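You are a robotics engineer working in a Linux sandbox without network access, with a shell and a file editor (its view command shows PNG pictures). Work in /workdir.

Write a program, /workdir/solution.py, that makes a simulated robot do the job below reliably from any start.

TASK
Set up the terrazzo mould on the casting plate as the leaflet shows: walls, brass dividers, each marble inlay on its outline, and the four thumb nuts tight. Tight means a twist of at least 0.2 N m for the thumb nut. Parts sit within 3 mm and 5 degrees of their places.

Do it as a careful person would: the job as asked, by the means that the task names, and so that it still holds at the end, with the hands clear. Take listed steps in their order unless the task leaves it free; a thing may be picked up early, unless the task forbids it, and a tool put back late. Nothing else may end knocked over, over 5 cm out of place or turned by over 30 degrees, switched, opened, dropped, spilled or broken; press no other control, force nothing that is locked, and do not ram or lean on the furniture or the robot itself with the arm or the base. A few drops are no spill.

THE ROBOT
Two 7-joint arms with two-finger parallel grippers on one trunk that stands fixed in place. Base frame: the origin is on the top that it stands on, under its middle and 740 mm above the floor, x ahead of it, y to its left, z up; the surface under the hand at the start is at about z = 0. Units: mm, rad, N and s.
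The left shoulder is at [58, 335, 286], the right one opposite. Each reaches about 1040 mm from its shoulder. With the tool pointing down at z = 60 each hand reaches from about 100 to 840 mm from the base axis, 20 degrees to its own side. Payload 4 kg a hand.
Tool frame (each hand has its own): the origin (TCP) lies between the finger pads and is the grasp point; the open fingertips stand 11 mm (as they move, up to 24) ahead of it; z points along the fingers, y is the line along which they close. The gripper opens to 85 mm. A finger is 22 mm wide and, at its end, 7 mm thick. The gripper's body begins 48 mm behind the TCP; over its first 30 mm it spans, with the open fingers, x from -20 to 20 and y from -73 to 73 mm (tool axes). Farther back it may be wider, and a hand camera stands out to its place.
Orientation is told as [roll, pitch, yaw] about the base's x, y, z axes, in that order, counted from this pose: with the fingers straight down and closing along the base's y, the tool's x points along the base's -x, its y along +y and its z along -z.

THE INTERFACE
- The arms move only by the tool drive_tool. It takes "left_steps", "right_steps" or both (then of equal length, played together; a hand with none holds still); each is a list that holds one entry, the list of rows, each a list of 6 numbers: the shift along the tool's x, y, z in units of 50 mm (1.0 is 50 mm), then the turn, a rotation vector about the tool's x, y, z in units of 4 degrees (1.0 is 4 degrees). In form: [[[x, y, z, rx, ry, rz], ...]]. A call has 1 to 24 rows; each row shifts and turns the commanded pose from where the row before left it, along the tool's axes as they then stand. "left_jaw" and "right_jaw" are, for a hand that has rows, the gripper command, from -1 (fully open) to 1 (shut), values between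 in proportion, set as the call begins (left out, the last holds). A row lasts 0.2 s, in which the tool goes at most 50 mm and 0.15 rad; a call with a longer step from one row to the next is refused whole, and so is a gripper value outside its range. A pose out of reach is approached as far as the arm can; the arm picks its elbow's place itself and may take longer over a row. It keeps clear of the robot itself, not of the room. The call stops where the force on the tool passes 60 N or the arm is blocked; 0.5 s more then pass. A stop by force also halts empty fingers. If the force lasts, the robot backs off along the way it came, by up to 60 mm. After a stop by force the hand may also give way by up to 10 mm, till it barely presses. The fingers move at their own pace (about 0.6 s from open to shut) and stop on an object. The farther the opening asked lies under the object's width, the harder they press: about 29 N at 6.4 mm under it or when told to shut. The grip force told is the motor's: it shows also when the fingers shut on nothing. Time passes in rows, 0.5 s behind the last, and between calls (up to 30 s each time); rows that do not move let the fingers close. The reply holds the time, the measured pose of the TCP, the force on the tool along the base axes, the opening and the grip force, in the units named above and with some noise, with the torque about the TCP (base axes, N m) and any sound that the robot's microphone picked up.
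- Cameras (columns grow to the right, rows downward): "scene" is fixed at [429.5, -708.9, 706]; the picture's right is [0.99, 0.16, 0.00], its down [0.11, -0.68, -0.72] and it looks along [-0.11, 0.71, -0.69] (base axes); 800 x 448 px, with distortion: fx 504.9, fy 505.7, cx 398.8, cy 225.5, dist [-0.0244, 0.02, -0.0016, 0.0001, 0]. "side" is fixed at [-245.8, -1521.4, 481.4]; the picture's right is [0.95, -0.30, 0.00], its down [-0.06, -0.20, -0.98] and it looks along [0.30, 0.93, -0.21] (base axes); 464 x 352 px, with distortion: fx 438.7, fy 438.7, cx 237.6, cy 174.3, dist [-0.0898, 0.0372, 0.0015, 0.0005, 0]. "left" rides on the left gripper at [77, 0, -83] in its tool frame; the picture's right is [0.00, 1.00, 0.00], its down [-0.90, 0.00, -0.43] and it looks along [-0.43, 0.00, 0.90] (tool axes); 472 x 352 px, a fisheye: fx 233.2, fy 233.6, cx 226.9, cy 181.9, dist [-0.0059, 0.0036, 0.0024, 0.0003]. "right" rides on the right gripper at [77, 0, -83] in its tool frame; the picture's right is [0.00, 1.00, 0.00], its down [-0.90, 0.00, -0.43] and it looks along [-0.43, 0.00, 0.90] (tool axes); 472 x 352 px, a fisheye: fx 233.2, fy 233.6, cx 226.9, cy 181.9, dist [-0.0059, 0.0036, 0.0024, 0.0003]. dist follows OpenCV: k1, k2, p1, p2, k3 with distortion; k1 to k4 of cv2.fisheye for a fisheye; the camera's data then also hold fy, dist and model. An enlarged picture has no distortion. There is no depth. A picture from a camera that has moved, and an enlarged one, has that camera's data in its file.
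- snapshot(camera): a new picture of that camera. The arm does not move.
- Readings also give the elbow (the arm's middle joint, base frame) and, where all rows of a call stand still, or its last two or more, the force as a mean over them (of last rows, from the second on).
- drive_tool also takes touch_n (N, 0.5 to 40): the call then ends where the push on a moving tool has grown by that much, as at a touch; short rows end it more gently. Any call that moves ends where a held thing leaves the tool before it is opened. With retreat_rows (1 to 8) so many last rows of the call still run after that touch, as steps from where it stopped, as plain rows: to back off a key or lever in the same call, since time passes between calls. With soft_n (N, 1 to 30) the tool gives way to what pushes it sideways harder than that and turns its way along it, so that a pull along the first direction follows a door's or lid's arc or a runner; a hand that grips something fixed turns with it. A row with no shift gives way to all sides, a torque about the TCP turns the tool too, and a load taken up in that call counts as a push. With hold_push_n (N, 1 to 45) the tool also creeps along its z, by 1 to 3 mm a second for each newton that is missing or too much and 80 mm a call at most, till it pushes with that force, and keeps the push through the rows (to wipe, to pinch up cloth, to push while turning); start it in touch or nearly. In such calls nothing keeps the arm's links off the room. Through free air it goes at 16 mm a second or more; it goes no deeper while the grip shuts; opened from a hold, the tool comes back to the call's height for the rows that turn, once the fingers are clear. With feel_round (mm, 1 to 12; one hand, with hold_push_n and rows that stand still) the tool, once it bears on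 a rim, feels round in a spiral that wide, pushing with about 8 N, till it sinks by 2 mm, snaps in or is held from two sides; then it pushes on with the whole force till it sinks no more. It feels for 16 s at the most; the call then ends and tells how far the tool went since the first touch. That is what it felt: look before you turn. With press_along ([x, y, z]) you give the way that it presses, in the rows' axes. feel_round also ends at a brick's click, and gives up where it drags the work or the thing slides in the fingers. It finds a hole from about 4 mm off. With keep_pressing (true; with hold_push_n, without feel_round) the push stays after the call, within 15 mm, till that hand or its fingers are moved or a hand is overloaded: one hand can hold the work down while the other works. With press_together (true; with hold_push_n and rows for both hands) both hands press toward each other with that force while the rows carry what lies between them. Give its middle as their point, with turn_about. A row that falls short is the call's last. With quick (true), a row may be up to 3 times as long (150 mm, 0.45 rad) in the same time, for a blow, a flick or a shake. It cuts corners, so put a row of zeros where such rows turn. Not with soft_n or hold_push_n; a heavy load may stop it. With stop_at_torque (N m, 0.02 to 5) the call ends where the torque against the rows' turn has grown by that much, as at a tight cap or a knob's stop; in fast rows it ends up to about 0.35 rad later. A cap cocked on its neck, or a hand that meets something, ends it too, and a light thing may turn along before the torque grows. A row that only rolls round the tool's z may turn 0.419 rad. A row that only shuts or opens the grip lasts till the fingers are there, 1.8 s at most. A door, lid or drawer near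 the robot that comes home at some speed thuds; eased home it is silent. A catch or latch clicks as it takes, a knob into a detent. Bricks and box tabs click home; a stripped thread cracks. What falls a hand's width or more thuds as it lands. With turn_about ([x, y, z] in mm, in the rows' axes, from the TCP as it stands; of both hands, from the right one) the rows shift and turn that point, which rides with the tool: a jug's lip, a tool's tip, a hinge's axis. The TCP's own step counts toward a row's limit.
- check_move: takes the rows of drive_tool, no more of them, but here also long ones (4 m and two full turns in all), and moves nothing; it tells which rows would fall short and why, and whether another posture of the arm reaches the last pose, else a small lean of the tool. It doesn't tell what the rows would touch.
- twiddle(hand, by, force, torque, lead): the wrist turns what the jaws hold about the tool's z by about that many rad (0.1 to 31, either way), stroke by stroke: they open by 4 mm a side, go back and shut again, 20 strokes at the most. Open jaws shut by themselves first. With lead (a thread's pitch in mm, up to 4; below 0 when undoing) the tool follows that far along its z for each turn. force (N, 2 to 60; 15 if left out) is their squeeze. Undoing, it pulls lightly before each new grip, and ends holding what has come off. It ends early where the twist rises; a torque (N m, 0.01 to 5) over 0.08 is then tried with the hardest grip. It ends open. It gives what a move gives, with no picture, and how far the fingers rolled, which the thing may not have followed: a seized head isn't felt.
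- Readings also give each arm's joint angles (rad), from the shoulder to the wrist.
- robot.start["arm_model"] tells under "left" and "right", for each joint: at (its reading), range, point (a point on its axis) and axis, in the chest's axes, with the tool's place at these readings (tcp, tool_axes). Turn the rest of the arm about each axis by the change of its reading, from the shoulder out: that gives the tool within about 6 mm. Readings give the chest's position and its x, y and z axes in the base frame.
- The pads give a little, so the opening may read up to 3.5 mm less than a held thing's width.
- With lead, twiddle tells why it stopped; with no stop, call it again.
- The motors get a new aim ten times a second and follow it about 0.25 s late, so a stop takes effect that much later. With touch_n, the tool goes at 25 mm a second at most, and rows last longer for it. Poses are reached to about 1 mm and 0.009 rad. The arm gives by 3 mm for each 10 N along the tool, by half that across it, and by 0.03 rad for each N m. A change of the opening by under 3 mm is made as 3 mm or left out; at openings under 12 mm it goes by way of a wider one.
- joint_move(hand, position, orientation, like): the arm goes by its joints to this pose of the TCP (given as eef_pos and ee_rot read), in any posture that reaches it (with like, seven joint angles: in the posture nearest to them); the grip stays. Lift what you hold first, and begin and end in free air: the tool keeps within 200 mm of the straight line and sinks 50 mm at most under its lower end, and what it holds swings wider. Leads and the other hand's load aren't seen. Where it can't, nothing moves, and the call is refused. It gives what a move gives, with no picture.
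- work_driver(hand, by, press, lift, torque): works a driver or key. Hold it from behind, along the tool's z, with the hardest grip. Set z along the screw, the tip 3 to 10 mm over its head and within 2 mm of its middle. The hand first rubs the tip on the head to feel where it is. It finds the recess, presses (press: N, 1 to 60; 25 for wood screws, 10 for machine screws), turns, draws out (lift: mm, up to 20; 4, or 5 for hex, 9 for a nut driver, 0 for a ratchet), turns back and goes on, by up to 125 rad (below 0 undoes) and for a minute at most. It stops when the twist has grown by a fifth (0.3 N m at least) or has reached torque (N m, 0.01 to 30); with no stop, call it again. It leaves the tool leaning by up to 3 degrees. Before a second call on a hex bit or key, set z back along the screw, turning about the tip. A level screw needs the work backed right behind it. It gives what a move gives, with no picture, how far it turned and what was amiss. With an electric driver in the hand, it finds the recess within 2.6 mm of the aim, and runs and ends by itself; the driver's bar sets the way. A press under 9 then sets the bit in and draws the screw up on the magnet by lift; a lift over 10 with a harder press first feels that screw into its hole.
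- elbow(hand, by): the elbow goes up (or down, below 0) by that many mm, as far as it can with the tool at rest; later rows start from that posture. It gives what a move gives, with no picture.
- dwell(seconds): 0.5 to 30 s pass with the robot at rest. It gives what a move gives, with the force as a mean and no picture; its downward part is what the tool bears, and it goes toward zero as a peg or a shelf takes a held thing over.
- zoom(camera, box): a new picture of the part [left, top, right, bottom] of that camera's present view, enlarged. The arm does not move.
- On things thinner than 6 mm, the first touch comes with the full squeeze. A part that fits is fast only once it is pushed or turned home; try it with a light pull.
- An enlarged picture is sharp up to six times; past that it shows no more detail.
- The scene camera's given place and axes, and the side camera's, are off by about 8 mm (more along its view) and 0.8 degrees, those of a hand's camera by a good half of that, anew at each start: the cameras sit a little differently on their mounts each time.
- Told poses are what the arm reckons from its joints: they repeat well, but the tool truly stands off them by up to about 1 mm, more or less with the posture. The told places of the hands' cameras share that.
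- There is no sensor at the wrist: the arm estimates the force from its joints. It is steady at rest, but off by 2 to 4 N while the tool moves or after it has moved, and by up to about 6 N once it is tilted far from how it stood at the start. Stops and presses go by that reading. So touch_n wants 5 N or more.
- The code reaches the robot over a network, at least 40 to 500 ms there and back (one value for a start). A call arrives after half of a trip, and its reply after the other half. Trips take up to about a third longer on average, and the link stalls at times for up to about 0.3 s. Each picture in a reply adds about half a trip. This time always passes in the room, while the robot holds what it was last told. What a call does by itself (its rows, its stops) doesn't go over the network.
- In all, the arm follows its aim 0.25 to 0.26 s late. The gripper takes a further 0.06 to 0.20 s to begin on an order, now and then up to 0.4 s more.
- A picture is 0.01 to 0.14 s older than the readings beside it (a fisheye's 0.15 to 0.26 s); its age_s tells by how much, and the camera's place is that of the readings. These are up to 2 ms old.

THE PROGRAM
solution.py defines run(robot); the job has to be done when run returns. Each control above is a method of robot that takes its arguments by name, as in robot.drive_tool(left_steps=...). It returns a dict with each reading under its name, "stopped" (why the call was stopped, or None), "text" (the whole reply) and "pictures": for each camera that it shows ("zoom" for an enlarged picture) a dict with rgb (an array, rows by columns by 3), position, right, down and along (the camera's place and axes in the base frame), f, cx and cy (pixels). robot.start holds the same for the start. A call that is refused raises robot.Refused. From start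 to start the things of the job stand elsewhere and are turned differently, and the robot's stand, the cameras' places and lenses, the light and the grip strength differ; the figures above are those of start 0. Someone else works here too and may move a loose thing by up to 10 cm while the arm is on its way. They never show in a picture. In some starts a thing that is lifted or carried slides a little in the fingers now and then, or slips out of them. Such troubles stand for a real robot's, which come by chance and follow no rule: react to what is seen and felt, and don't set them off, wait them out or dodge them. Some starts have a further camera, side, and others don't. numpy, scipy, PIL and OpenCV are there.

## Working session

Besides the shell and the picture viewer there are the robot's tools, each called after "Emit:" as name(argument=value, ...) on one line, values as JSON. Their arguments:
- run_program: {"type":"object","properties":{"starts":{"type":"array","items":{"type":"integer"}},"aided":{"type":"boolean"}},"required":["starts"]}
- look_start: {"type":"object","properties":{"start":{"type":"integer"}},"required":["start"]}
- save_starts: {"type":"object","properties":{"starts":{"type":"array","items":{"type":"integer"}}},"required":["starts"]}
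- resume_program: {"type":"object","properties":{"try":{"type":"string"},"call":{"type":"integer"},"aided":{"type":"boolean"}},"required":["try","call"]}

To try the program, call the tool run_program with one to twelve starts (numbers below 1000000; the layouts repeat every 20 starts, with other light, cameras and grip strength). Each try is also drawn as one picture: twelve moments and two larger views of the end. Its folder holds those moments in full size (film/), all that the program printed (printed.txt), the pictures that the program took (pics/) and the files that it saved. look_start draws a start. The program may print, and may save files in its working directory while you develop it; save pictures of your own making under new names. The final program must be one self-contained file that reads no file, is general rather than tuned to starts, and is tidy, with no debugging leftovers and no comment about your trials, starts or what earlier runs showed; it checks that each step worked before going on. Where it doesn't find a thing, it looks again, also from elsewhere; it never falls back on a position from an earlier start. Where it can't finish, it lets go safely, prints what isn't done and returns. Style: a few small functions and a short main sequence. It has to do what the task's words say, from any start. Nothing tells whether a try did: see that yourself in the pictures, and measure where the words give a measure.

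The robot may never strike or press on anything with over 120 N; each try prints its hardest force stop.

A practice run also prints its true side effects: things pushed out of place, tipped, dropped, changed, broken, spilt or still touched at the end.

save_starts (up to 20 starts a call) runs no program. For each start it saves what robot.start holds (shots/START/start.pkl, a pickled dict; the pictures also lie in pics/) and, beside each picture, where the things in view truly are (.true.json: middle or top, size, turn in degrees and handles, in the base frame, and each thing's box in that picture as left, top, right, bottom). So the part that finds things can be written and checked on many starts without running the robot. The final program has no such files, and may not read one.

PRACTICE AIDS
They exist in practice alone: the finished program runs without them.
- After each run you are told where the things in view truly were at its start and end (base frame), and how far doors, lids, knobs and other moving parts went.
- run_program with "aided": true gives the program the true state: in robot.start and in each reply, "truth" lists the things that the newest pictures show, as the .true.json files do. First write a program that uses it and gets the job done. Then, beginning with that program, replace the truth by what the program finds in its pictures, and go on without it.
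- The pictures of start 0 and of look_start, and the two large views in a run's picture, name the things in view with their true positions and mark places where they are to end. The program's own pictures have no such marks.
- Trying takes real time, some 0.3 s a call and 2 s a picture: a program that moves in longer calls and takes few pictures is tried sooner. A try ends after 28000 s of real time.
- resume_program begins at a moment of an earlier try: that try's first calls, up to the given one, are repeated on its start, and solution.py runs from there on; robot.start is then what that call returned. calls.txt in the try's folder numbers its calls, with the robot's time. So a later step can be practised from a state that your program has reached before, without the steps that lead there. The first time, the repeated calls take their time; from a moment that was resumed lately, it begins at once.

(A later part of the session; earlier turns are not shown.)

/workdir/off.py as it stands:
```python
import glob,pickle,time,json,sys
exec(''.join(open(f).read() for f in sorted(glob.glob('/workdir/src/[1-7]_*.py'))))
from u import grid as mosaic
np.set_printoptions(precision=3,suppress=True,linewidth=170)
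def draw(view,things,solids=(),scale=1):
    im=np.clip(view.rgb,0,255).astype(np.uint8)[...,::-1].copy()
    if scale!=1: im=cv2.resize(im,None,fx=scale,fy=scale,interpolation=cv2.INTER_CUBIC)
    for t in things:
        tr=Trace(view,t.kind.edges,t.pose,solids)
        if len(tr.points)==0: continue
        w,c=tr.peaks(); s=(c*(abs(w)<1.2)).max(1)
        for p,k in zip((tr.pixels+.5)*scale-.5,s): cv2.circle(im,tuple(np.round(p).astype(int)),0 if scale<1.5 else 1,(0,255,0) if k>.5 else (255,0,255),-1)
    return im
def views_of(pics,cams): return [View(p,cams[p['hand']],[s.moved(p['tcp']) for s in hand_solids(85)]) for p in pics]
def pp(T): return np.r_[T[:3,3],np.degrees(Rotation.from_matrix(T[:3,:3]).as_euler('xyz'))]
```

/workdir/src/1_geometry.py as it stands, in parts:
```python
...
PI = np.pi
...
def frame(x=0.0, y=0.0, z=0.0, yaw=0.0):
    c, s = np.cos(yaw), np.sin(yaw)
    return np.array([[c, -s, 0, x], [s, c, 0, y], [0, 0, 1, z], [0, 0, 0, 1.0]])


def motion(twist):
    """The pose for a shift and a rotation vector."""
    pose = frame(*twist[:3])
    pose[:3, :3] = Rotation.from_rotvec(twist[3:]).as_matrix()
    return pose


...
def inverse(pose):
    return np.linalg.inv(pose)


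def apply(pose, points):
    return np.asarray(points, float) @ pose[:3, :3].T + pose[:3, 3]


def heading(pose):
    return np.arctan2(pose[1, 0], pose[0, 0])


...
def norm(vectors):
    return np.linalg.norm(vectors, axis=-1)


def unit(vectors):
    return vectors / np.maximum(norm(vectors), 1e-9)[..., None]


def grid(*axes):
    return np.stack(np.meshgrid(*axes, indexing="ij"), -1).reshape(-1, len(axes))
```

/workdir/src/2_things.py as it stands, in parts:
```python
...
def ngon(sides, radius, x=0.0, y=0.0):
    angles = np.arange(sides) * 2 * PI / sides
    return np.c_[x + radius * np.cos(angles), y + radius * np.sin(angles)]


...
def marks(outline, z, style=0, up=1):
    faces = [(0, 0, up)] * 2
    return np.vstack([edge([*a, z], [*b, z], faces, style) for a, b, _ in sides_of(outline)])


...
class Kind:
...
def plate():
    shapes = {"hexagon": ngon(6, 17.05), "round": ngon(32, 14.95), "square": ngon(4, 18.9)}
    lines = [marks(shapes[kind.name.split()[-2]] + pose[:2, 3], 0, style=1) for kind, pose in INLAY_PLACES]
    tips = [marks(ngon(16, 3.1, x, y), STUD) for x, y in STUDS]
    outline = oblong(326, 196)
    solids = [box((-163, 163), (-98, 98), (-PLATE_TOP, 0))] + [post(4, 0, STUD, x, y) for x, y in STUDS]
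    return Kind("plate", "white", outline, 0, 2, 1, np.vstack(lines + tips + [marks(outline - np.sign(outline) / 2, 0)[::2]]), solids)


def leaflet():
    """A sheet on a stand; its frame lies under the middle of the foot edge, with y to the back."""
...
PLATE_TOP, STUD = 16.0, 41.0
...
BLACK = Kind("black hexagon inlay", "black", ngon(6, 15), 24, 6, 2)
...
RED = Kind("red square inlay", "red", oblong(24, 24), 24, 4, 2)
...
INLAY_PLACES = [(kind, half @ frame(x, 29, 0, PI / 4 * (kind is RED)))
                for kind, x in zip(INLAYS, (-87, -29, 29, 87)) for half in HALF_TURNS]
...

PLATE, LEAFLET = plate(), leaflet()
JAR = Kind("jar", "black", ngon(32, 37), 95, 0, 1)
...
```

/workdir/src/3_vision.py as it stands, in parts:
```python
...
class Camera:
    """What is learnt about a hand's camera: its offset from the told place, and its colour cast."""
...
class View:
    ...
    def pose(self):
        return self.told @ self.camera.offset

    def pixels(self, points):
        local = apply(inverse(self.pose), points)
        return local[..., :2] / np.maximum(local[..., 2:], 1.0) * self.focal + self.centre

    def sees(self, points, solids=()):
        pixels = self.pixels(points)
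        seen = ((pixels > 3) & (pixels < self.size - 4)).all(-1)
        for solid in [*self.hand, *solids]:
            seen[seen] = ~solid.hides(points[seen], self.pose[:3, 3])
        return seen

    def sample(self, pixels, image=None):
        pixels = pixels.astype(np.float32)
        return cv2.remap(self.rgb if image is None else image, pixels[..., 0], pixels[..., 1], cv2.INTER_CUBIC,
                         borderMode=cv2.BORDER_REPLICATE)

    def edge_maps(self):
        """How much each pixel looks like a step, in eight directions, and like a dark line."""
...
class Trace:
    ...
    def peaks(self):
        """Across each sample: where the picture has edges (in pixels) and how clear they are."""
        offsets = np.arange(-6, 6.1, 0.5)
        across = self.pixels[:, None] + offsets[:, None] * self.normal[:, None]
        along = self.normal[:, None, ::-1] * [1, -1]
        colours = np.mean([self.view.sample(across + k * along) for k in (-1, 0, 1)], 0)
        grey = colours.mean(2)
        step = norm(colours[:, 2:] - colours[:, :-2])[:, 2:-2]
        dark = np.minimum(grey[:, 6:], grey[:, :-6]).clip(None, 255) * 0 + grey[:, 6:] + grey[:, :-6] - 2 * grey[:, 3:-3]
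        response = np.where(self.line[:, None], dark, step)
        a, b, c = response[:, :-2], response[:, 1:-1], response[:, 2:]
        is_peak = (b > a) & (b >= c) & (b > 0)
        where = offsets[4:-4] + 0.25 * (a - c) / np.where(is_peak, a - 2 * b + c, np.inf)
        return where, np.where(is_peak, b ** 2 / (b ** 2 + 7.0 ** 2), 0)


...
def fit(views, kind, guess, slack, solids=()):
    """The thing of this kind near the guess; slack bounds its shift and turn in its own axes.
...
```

View /workdir/v/a.png

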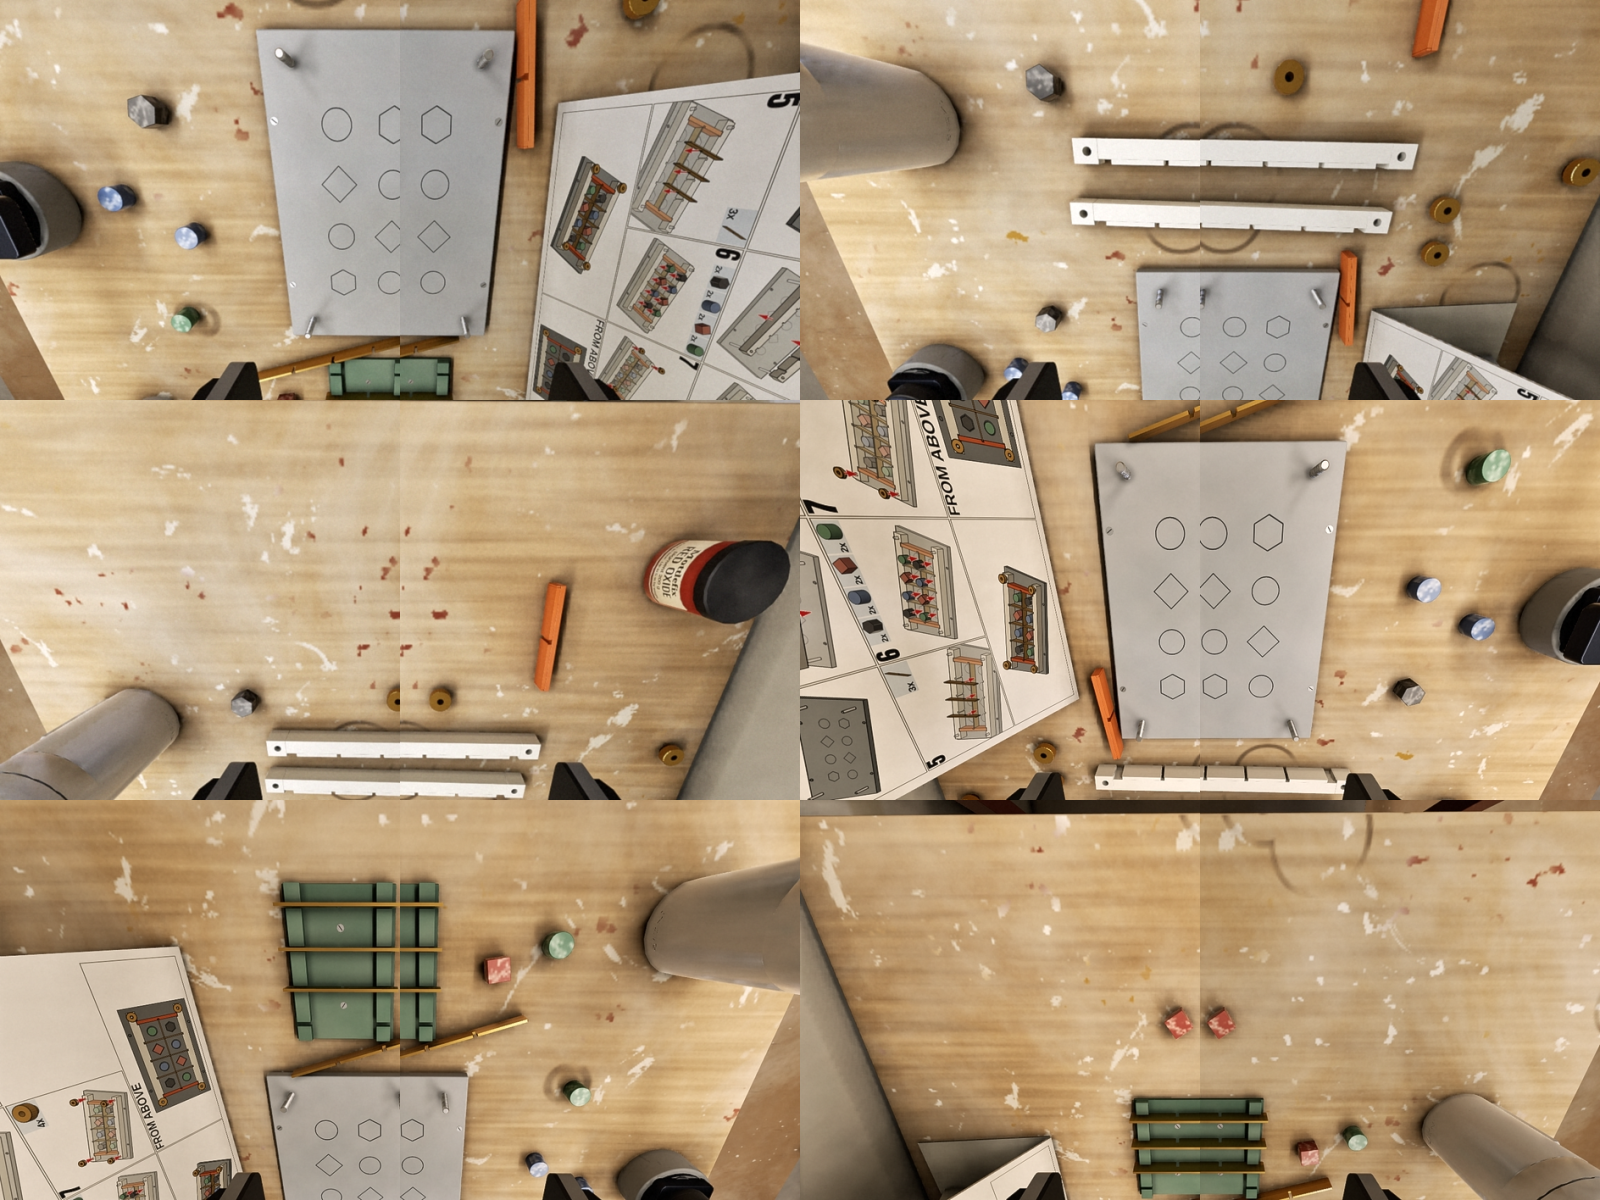

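View /workdir/v/b.png

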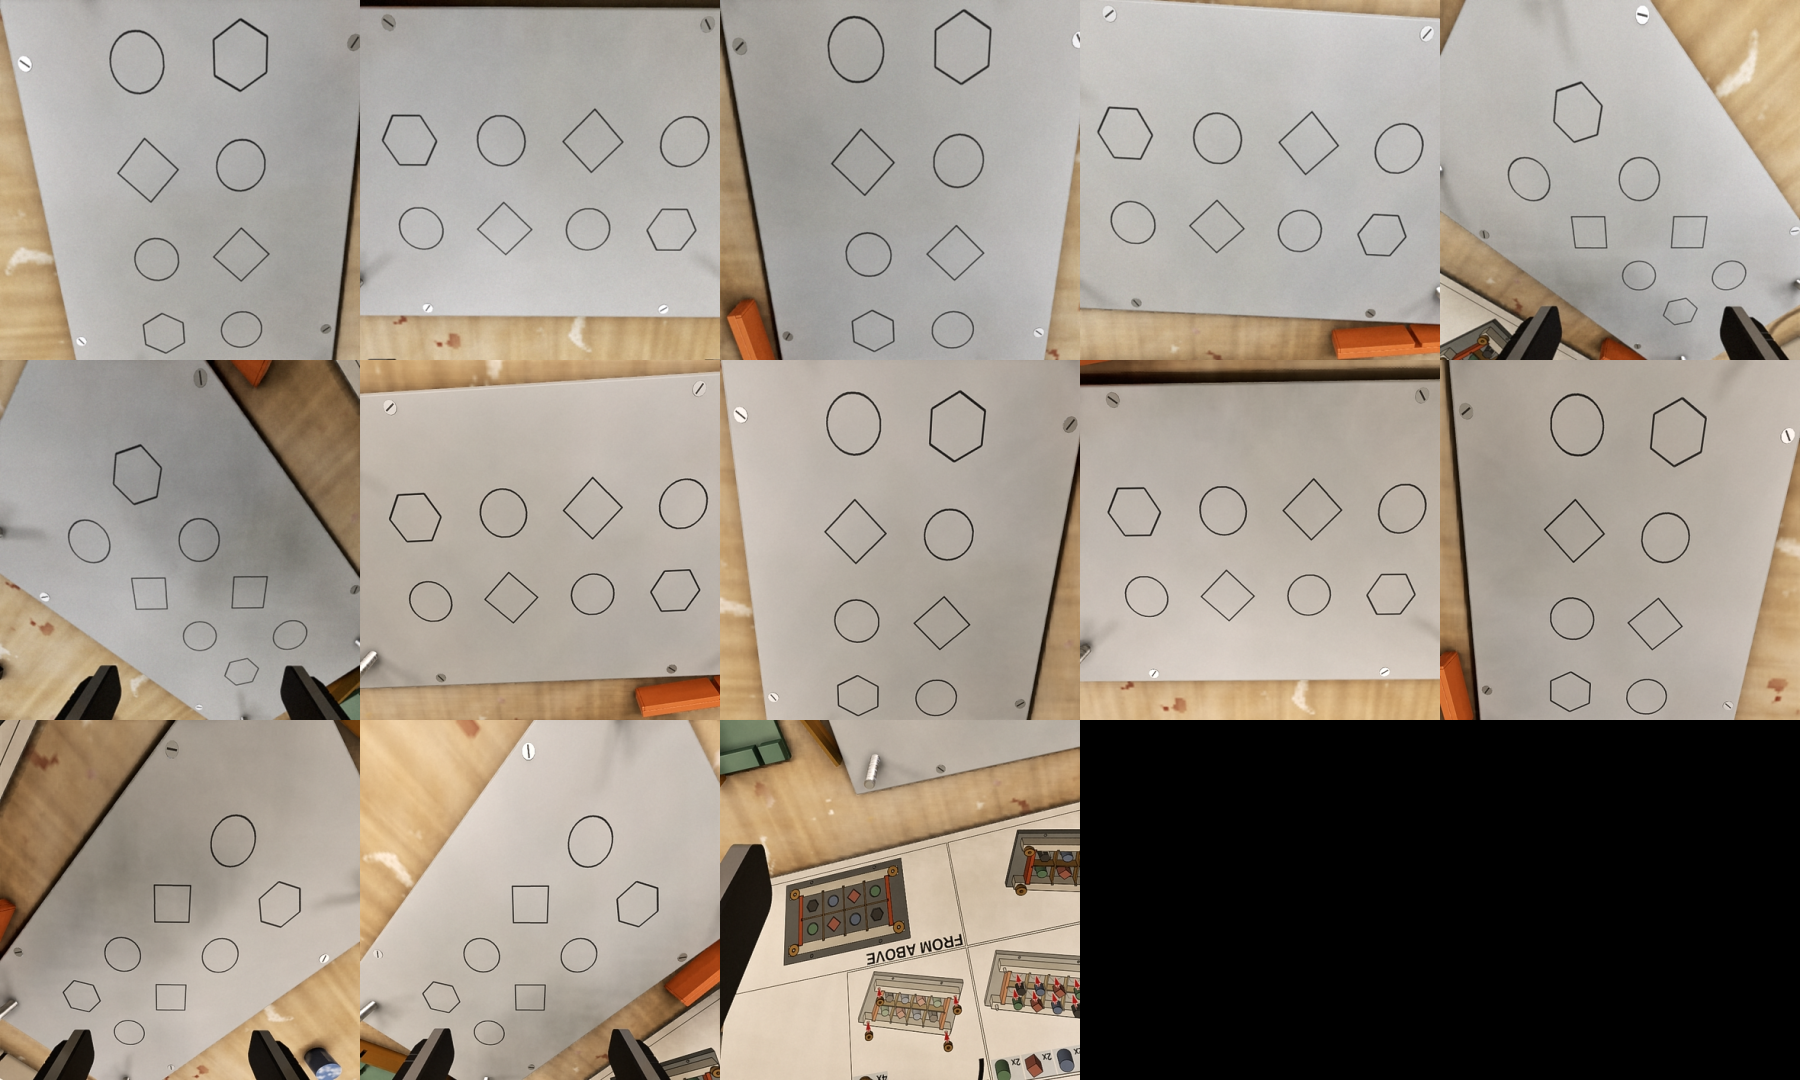

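```bash
cd /workdir && python - <<'E'
s=open('src/3_vision.py').read()
s=s.replace("np.minimum(grey[:, 6:], grey[:, :-6]).clip(None, 255) * 0 + ","")
open('src/3_vision.py','w').write(s)
E
cat > src/4_finding.py <<'E'


# ---------------------------------------------------------------- finding things on the bench

CELL = 1.5
BENCH = grid(np.arange(-60, 800, CELL), np.arange(-700, 700, CELL)).reshape(-1, int(1400 / CELL) + 1, 2)


def plan_view(views, picture_of, z, solids=()):
    """The mean of the views' pictures, laid on the level plane at height z."""
    points = np.dstack([BENCH, np.full(BENCH.shape[:2], z)])
    total, count = np.zeros((2, *BENCH.shape[:2]), np.float32)
    for view in views:
        seen = cv2.resize(view.sees(points[::4, ::4], solids).astype(np.float32), BENCH.shape[1::-1]) > 0.99
        total += seen * view.sample(view.pixels(points), picture_of(view))
        count += seen
    return total / (count + 0.05)


def stencil(shapes, yaw, draw):
    """The shapes, turned by yaw and drawn on the plan view's grid, with a sum of one."""
    reach = int(max(norm(shape).max() for shape in shapes) / CELL) + 8
    canvas = np.zeros((2 * reach + 1, 2 * reach + 1), np.uint8)
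    turned = [(shape @ frame(yaw=yaw)[:2, :2].T / CELL + reach)[:, ::-1] for shape in shapes]
    draw(canvas, [np.round(shape * 16).astype(np.int32) for shape in turned])
    return canvas.astype(np.float32) / canvas.sum()


def filled(canvas, shapes):
    cv2.fillPoly(canvas, shapes, 255, cv2.LINE_AA, 4)


def outlined(canvas, shapes):
    cv2.polylines(canvas, shapes, True, 255, 1, cv2.LINE_AA, 4)


def best_matches(plan, shapes, yaws, draw, count, apart):
    """The poses at which the shapes stand out most from their surroundings in the plan view."""
    best, best_yaw = np.zeros((2, *plan.shape), np.float32)
    for yaw in yaws:
        inside = stencil(shapes, yaw, draw)
        around = (cv2.dilate(inside, np.ones((11, 11))) > 0) & (cv2.dilate(inside, np.ones((3, 3))) == 0)
        match = cv2.filter2D(plan, -1, inside - 0.8 * around.astype(np.float32) / around.sum(), borderType=cv2.BORDER_CONSTANT)
        best_yaw[match > best] = yaw
        best = np.maximum(best, match)
    peaks = np.argwhere((best == ndimage.maximum_filter(best, int(apart / CELL))) & (best > 0.25 * best.max()))
    peaks = sorted(map(tuple, peaks), key=lambda at: -best[at])
    return [frame(*BENCH[at], 0, best_yaw[at]) for at in peaks[:count]]


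def find_plate(views):
    plan = plan_view(views, lambda view: view.edge_maps()[8], PLATE_TOP)
    guesses = best_matches(cv2.GaussianBlur(plan, (0, 0), 1.5), PLATE_MARKS, np.radians(np.arange(-180, 0, 3)), outlined, 3, 40)
    fits = [fit([view], PLATE, guess @ frame(z=PLATE_TOP), [12, 12, 12, 0, 0, 0.05]) for guess in guesses for view in views]
    plate = max(fits, key=lambda thing: thing.score)
    return frame(*plate.pose[:2, 3], PLATE_TOP, heading(plate.pose)) if plate.score > 0.5 else None


def calibrate(camera, views, guess):
    """Learns the camera's offset and colour cast from views of the plate; gives the plate's pose."""
    points, sightings, greys = np.c_[grid([-100, -35, 35, 100], [-45, 0, 45]), np.zeros(12)], [], []
    for view in views:
        plate = fit([view], PLATE, guess, [16, 16, 16, 0.025, 0.025, 0.04])
        spots = apply(plate.pose, points)
        if plate.score > 0.5:
            sightings.append((view, view.pixels(spots)))
            greys.append(np.median(view.sample(view.pixels(spots[view.sees(spots)])[None])[0], 0))
    if len(sightings) < 4:
        return None

    def misfit(unknowns):
        camera.offset = motion(unknowns[:6])
        spots = apply(guess @ frame(*unknowns[6:8], 0, unknowns[8]), points)
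        return np.r_[np.concatenate([(view.pixels(spots) - seen).ravel() for view, seen in sightings]), unknowns[3:6] * 100]

    unknowns = optimize.least_squares(misfit, np.zeros(9), loss="soft_l1", f_scale=2, x_scale="jac").x
    print(np.std(misfit(unknowns)), unknowns)
    grey = np.median(unit(np.array(greys)), 0)
    camera.offset, camera.balance = motion(unknowns[:6]), grey.mean() / grey
    return guess @ frame(*unknowns[6:8], 0, unknowns[8])
E
python - <<'E'
s=open('/workdir/src/2_things.py').read()
s=s.replace('''    shapes = {"hexagon": ngon(6, 17.05), "round": ngon(32, 14.95), "square": ngon(4, 18.9)}
    lines = [marks(shapes[kind.name.split()[-2]] + pose[:2, 3], 0, style=1) for kind, pose in INLAY_PLACES]
''','''    lines = [marks(shape, 0, style=1) for shape in PLATE_MARKS]
''')
s=s.replace('''PLATE, LEAFLET = plate(), leaflet()''','''PLATE_MARKS = [{BLACK: ngon(6, 17.05), RED: ngon(4, 18.9)}.get(kind, ngon(32, 14.95)) + pose[:2, 3] for kind, pose in INLAY_PLACES]
PLATE, LEAFLET = plate(), leaflet()''')
open('/workdir/src/2_things.py','w').write(s)
E
cat > t2.py <<'E'
from off import *
out=[]
for f in sorted(glob.glob('runs/009_*/D.pkl')):
    d=pickle.load(open(f,'rb'))
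    cams={'left':Camera(),'right':Camera()}
    V=views_of(d['survey'],cams); t0=time.time(); P=find_plate(V); print(f,pp(P),d['plate'],time.time()-t0)
    for h in cams:
        Q=calibrate(cams[h],views_of([p for p in d['cal'] if p['hand']==h],cams),P); print(h,pp(Q),cams[h].balance)
    out.append(({h:(c.offset,c.balance) for h,c in cams.items()},Q))
pickle.dump(out,open('cal.pkl','wb'))
E
python t2.py
```

```text
runs/009_start21/D.pkl [379.366   3.101  16.      0.      0.    -90.09 ] [385.   0.  16.] 2.7069363594055176
0.4833656598413712 [-1.976 -0.561  4.409 -0.004  0.001  0.001  2.554  6.093 -0.004]
left [385.455   0.537  16.      0.      0.    -90.291] [0.987 0.998 1.015]
0.4314258222529571 [-0.107 -5.214 -2.529 -0.002 -0.008 -0.003  2.229  4.107  0.002]
right [383.47    0.865  16.      0.      0.    -89.95 ] [0.951 0.997 1.057]
runs/009_start22/D.pkl [ 380.013 -197.34    16.       0.       0.     -90.155] [ 385. -200.   16.] 2.6584577560424805
0.6627660542922811 [ 0.018  1.485 -7.738  0.001  0.003 -0.002  1.453  5.758  0.008]
left [ 385.767 -198.809   16.       0.       0.     -89.718] [0.964 0.984 1.057]
0.4924520199802732 [-2.028 -4.217  1.032 -0.001 -0.006 -0.002  2.618  4.75  -0.002]
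right [ 384.757 -199.971   16.       0.       0.     -90.27 ] [0.968 0.998 1.036]
runs/009_start27/D.pkl [ 383.594 -206.739   16.       0.       0.     -89.717] [ 385. -200.   16.] 2.528596878051758
0.4262648925418726 [ 4.662 -1.572 -0.118 -0.003 -0.004 -0.009 -7.061  1.152 -0.005]
left [ 384.711 -199.672   16.       0.       0.     -89.982] [1.022 1.001 0.978]
0.5256700448510613 [-2.443 -0.401 -0.519 -0.002  0.007  0.002 -5.691  1.067  0.001]
right [ 384.632 -201.043   16.       0.       0.     -89.645] [1.032 1.    0.969]
runs/009_start30/D.pkl [ 382.158 -149.42    16.       0.       0.     -90.139] [ 385. -150.   16.] 2.581613540649414
0.5286882876385723 [-0.696  1.687 -9.147 -0.003  0.003  0.001  0.554  1.111  0.   ]
left [ 383.268 -149.978   16.       0.       0.     -90.134] [0.961 0.987 1.056]
0.6420739962866759 [-1.444 -0.739 -9.641  0.007  0.001 -0.002  2.389  2.965  0.002]
right [ 385.117 -151.816   16.       0.       0.     -90.051] [1.037 0.982 0.982]
runs/009_start35/D.pkl [292.613 -10.153  16.      0.      0.    -89.944] [285.   0.  16.] 2.539566993713379
0.38066701176034806 [ 1.785 -1.777  8.014  0.006 -0.01  -0.005 -9.064 -8.467 -0.006]
left [284.137  -1.098  16.      0.      0.    -90.299] [0.954 0.995 1.057]
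0.5081065965825733 [ 3.458 -1.161 13.636 -0.     0.007  0.003 -8.166 -6.7   -0.001]
right [285.906  -1.994  16.      0.      0.    -90.006] [0.948 0.999 1.059]
runs/009_start36/D.pkl [388.393  -4.38   16.      0.      0.    -89.87 ] [385.   0.  16.] 2.7270145416259766
0.4288533745755352 [-5.156 -2.066 -0.899  0.004  0.003  0.    -3.131 -3.816  0.002]
left [384.57   -1.257  16.      0.      0.    -89.779] [0.936 0.993 1.082]
0.4666217677969702 [ 2.67   1.955 -0.775 -0.002 -0.002 -0.001 -4.494 -1.691  0.001]
right [386.692   0.11   16.      0.      0.    -89.838] [0.906 1.002 1.113]
```

```bash
cd /workdir && sed -i 's/\[16, 16, 16, 0.025, 0.025, 0.04\]/[20, 20, 22, 0.025, 0.025, 0.04]/' src/4_finding.py && cat >> off.py <<'E'
def load(i):
    f=sorted(glob.glob('/workdir/runs/009_*/D.pkl'))[i]; d=pickle.load(open(f,'rb')); c,P=pickle.load(open('/workdir/cal.pkl','rb'))[i]
    cams={h:Camera(*c[h]) for h in c}
    return d,cams,views_of(d['survey'],cams),P
E
cat > t3.py <<'E'
from off import *
import matplotlib; matplotlib.use('Agg')
E
python t3.py 2>&1 | tail -1
cat > t3.py <<'E'
from off import *
S={}
for i in range(6):
    d,cams,V,P=load(i)
    for t in d['truth']:
        pose=frame(*t['centre'][:2],t['foot_top_z'][1],np.radians(t['yaw'])); sx,sy=t['size'][:2]
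        pts=apply(pose,grid(np.linspace(-.28,.28,9)*sx,np.linspace(-.2,.2,5)*sy*(sy>5),[0]))
        for v in V:
            if v.sees(pts).all():
                c=v.sample(v.pixels(pts)[None])[0]*v.camera.balance
                n=t['name']
                m=np.median(c,0)
                if n=='round inlay': n='blue' if m[2]>m[1] else 'green'
                S.setdefault(n,[]).append(c)
    for v in V:
        c=v.rgb[::12,::12].reshape(-1,3)*v.camera.balance; S.setdefault('table',[]).append(c[np.random.rand(len(c))<.05])
im=np.full((900,900,3),255,np.uint8); im2=im.copy()
col={'table':(200,200,200),'side wall':(0,0,0),'end wall':(0,120,255),'long divider':(0,190,190),'short divider':(0,190,190),'blue':(255,0,0),'green':(0,160,0),'square inlay':(0,0,255),'hexagon inlay':(200,0,200)}
for n in col:
    c=np.vstack(S[n]).clip(1,None)+8; L=np.log(c); u,v,l=L[:,0]-L[:,1],L[:,1]-L[:,2],L.mean(1)
    print(n,len(c),'u',np.percentile(u,[5,25,50,75,95]),'v',np.percentile(v,[5,25,50,75,95]),'l',np.percentile(l,[5,25,50,75,95]))
    for a,b,k in zip(u,v,l):
        cv2.circle(im,(int(300+a*500),int(700-b*450)),1,col[n],-1)
        cv2.circle(im2,(int((k-3.3)*350),int(700-b*450)),1,col[n],-1)
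cv2.imwrite('v/a.png',np.hstack([im,im2]))
E
python t3.py
```

```text
ModuleNotFoundError: No module named 'matplotlib'
table 5782 u [-0.002  0.06   0.111  0.16   0.231] v [0.002 0.106 0.205 0.27  0.356] l [4.206 4.857 5.08  5.184 5.329]
side wall 180 u [-0.015 -0.007  0.006  0.018  0.021] v [-0.015 -0.008  0.016  0.031  0.036] l [5.382 5.398 5.429 5.466 5.567]
end wall 1035 u [0.324 0.394 0.503 0.558 0.697] v [0.365 0.445 0.565 0.642 0.712] l [4.409 4.759 4.888 4.976 5.066]
long divider 225 u [0.044 0.09  0.18  0.269 0.337] v [0.164 0.401 0.499 0.59  0.738] l [4.227 4.499 4.825 5.04  5.247]
short divider 585 u [-0.008  0.093  0.143  0.247  0.292] v [0.347 0.461 0.546 0.654 0.832] l [3.869 4.439 4.629 4.833 5.035]
blue 1305 u [-0.171 -0.101 -0.071 -0.05  -0.032] v [-0.294 -0.193 -0.139 -0.106 -0.076] l [4.842 5.07  5.2   5.282 5.37 ]
green 1305 u [-0.235 -0.165 -0.124 -0.097 -0.071] v [0.05  0.077 0.102 0.136 0.206] l [4.928 5.096 5.194 5.263 5.335]
square inlay 1260 u [0.161 0.253 0.346 0.517 0.714] v [0.046 0.073 0.12  0.166 0.207] l [4.587 4.815 5.034 5.167 5.292]
hexagon inlay 1260 u [0.015 0.022 0.028 0.038 0.066] v [0.    0.012 0.022 0.038 0.088] l [4.449 4.779 4.952 5.067 5.177]
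```

View /workdir/v/a.png

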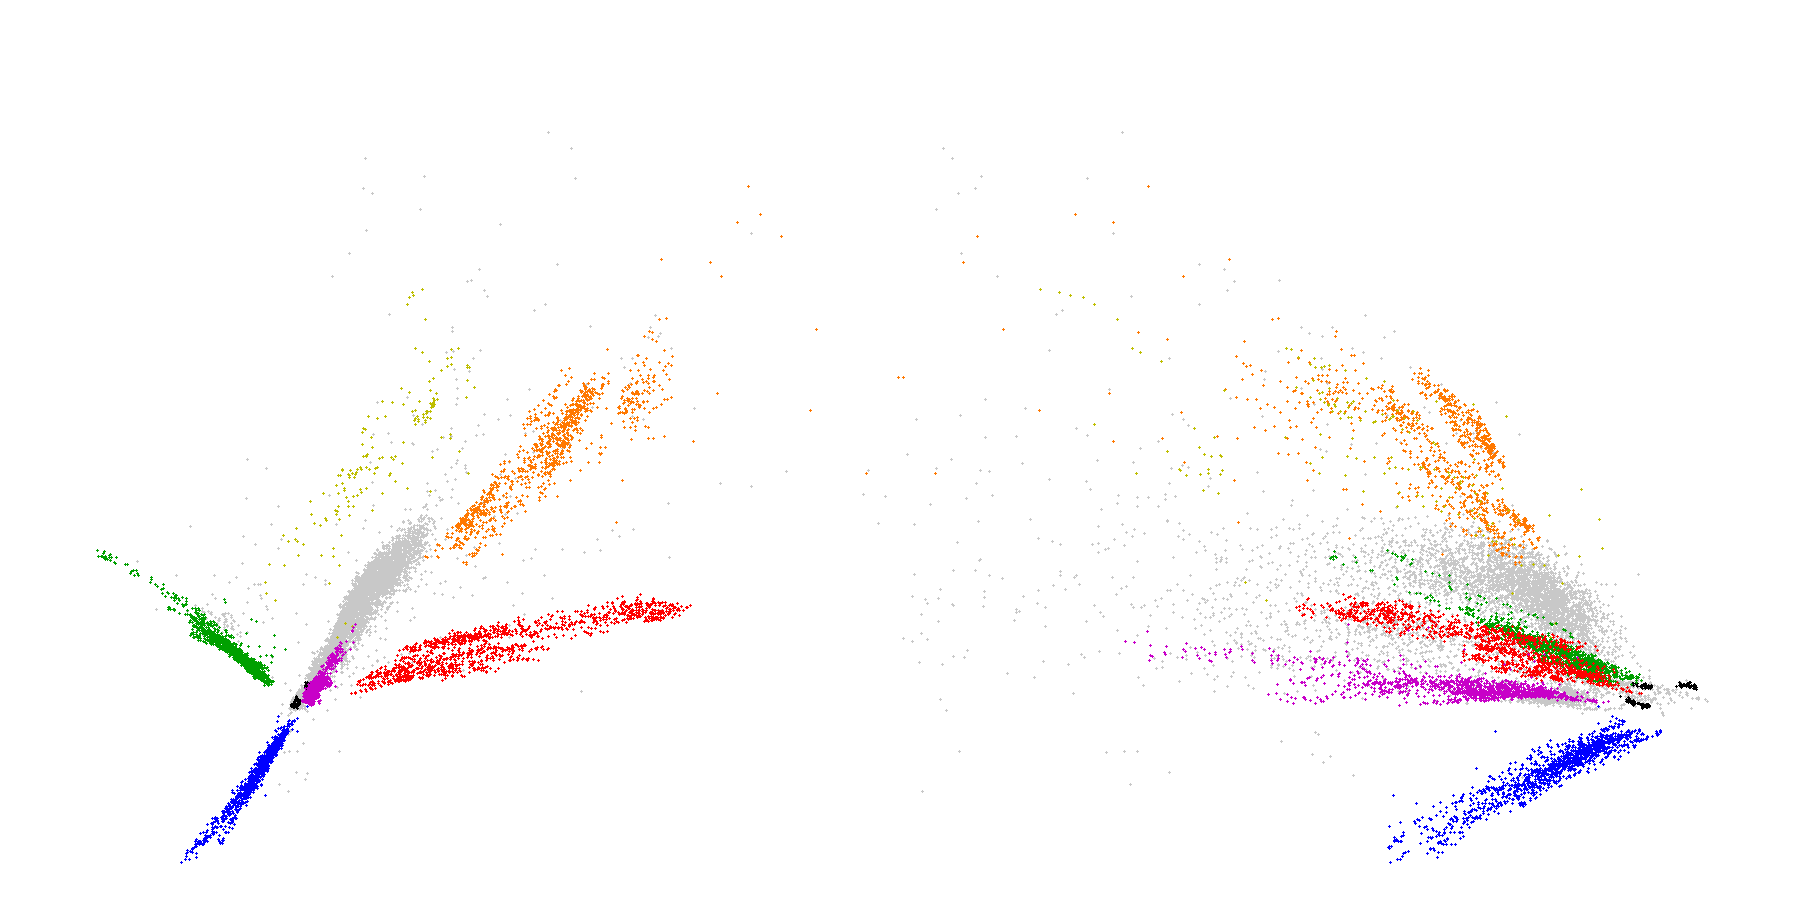

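```bash
cd /workdir && cat >> off.py <<'E'
def rect(v,pose,xs,ys,s,step=10):
    us=np.arange(*xs,1/s); vs=np.arange(ys[1],ys[0],-1/s)
    X=apply(pose,np.stack(np.broadcast_arrays(us[None],vs[:,None],0),-1))
    im=np.clip(v.sample(v.pixels(X)),0,255).astype(np.uint8)[...,::-1].copy()
    for x in range(int(np.ceil(xs[0]/step))*step,int(xs[1]),step):
        c=int(round((x-xs[0])*s))
        if x%(2*step)==0: cv2.putText(im,str(x),(c-8,12),0,.35,(255,0,0))
        for y in range(int(np.ceil(ys[0]/step))*step,int(ys[1]),step):
            r=int(round((ys[1]-y)*s)); cv2.circle(im,(c,r),1,(255,0,0),-1)
            if y%(2*step)==0: cv2.putText(im,str(y),(1,r+4),0,.35,(255,0,0))
    return im
E
cat > t3.py <<'E'
from off import *
d,cams,V,P=load(0)
ims=[rect(V[8],frame(385,-290,z,-PI/2),(-100,100),(-80,80),4) for z in (6,18)]
ims+=[rect(V[k],frame(*P[:3,3],-PI/2),(-175,25),(-110,110),3.5) for k in (0,7)]
cv2.imwrite('v/a.png',mosaic(ims,2))
# stud / outline check
for i in range(6):
    d,cams,V,P=load(i); W=views_of(d['cal'],cams)
    res=[]
    for x,y in STUDS:
        k=Kind('t','w',ngon(16,3.1),1,0,1,edges=marks(ngon(16,3.1),0)); r=[]
        for v in V+W:
            p=fit([v],PLATE,P,[4,4,4,.01,.01,.01])
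            if p.score>.6:
                t=fit([v],k,p.pose@frame(x,y,41),[3,3,0,0,0,0])
                if t.score>.5: r.append((inverse(p.pose)@t.pose)[:2,3])
        print(i,np.round(r,1).tolist())
E
python t3.py
```

```text
0 [[137.0, 70.4], [137.5, 69.6], [137.5, 68.7]]
0 [[-138.1, 69.5], [-137.4, 68.3], [-137.2, 70.1]]
0 [[137.9, -70.0], [138.1, -69.7], [138.7, -69.6]]
0 [[-138.0, -69.6], [-138.1, -69.9], [-137.9, -70.1]]
1 [[138.1, 69.8], [137.7, 68.8], [138.6, 70.2]]
1 [[-138.3, 68.6], [-138.2, 69.0], [-137.8, 69.2]]
1 [[138.3, -69.8], [138.0, -69.4]]
1 [[-138.2, -69.2], [-138.3, -69.6], [-137.9, -69.7], [-138.6, -70.2]]
2 [[138.1, 70.0], [137.8, 69.0]]
2 [[-138.2, 68.0], [-138.2, 68.9], [-137.8, 69.3], [-138.7, 69.6], [-138.7, 69.6], [-138.7, 69.1], [-138.7, 68.2]]
2 [[138.2, -69.6], [138.0, -69.2]]
2 [[-138.4, -69.0], [-138.4, -69.4], [-137.9, -69.7]]
3 [[138.3, 70.3], [138.2, 69.4], [138.2, 70.5]]
3 [[-138.2, 69.1], [-138.8, 69.1], [-138.3, 69.6], [-138.9, 69.3]]
3 [[138.4, -69.4], [137.4, -69.1]]
3 [[-138.5, -69.2], [-138.3, -69.7], [-138.7, -70.2]]
4 [[137.8, 69.1], [138.3, 68.8], [137.8, 69.0], [137.5, 68.0]]
4 [[-138.4, 68.9], [-137.6, 69.1], [-138.2, 68.9], [-137.7, 69.4], [-138.7, 70.2]]
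4 [[138.5, -70.1], [137.9, -69.5], [137.6, -69.1], [138.7, -70.2]]
4 [[-137.9, -69.4], [-137.9, -69.2], [-138.3, -70.0], [-138.7, -70.2]]
5 [[138.5, 69.6], [138.7, 68.9], [137.7, 69.6]]
5 [[-137.5, 69.0], [-138.6, 69.7], [-137.6, 68.6]]
5 [[138.0, -69.8], [138.7, -69.2], [138.0, -70.0]]
5 [[-137.9, -70.2], [-138.1, -69.8], [-138.9, -69.8], [-138.0, -69.8]]
```

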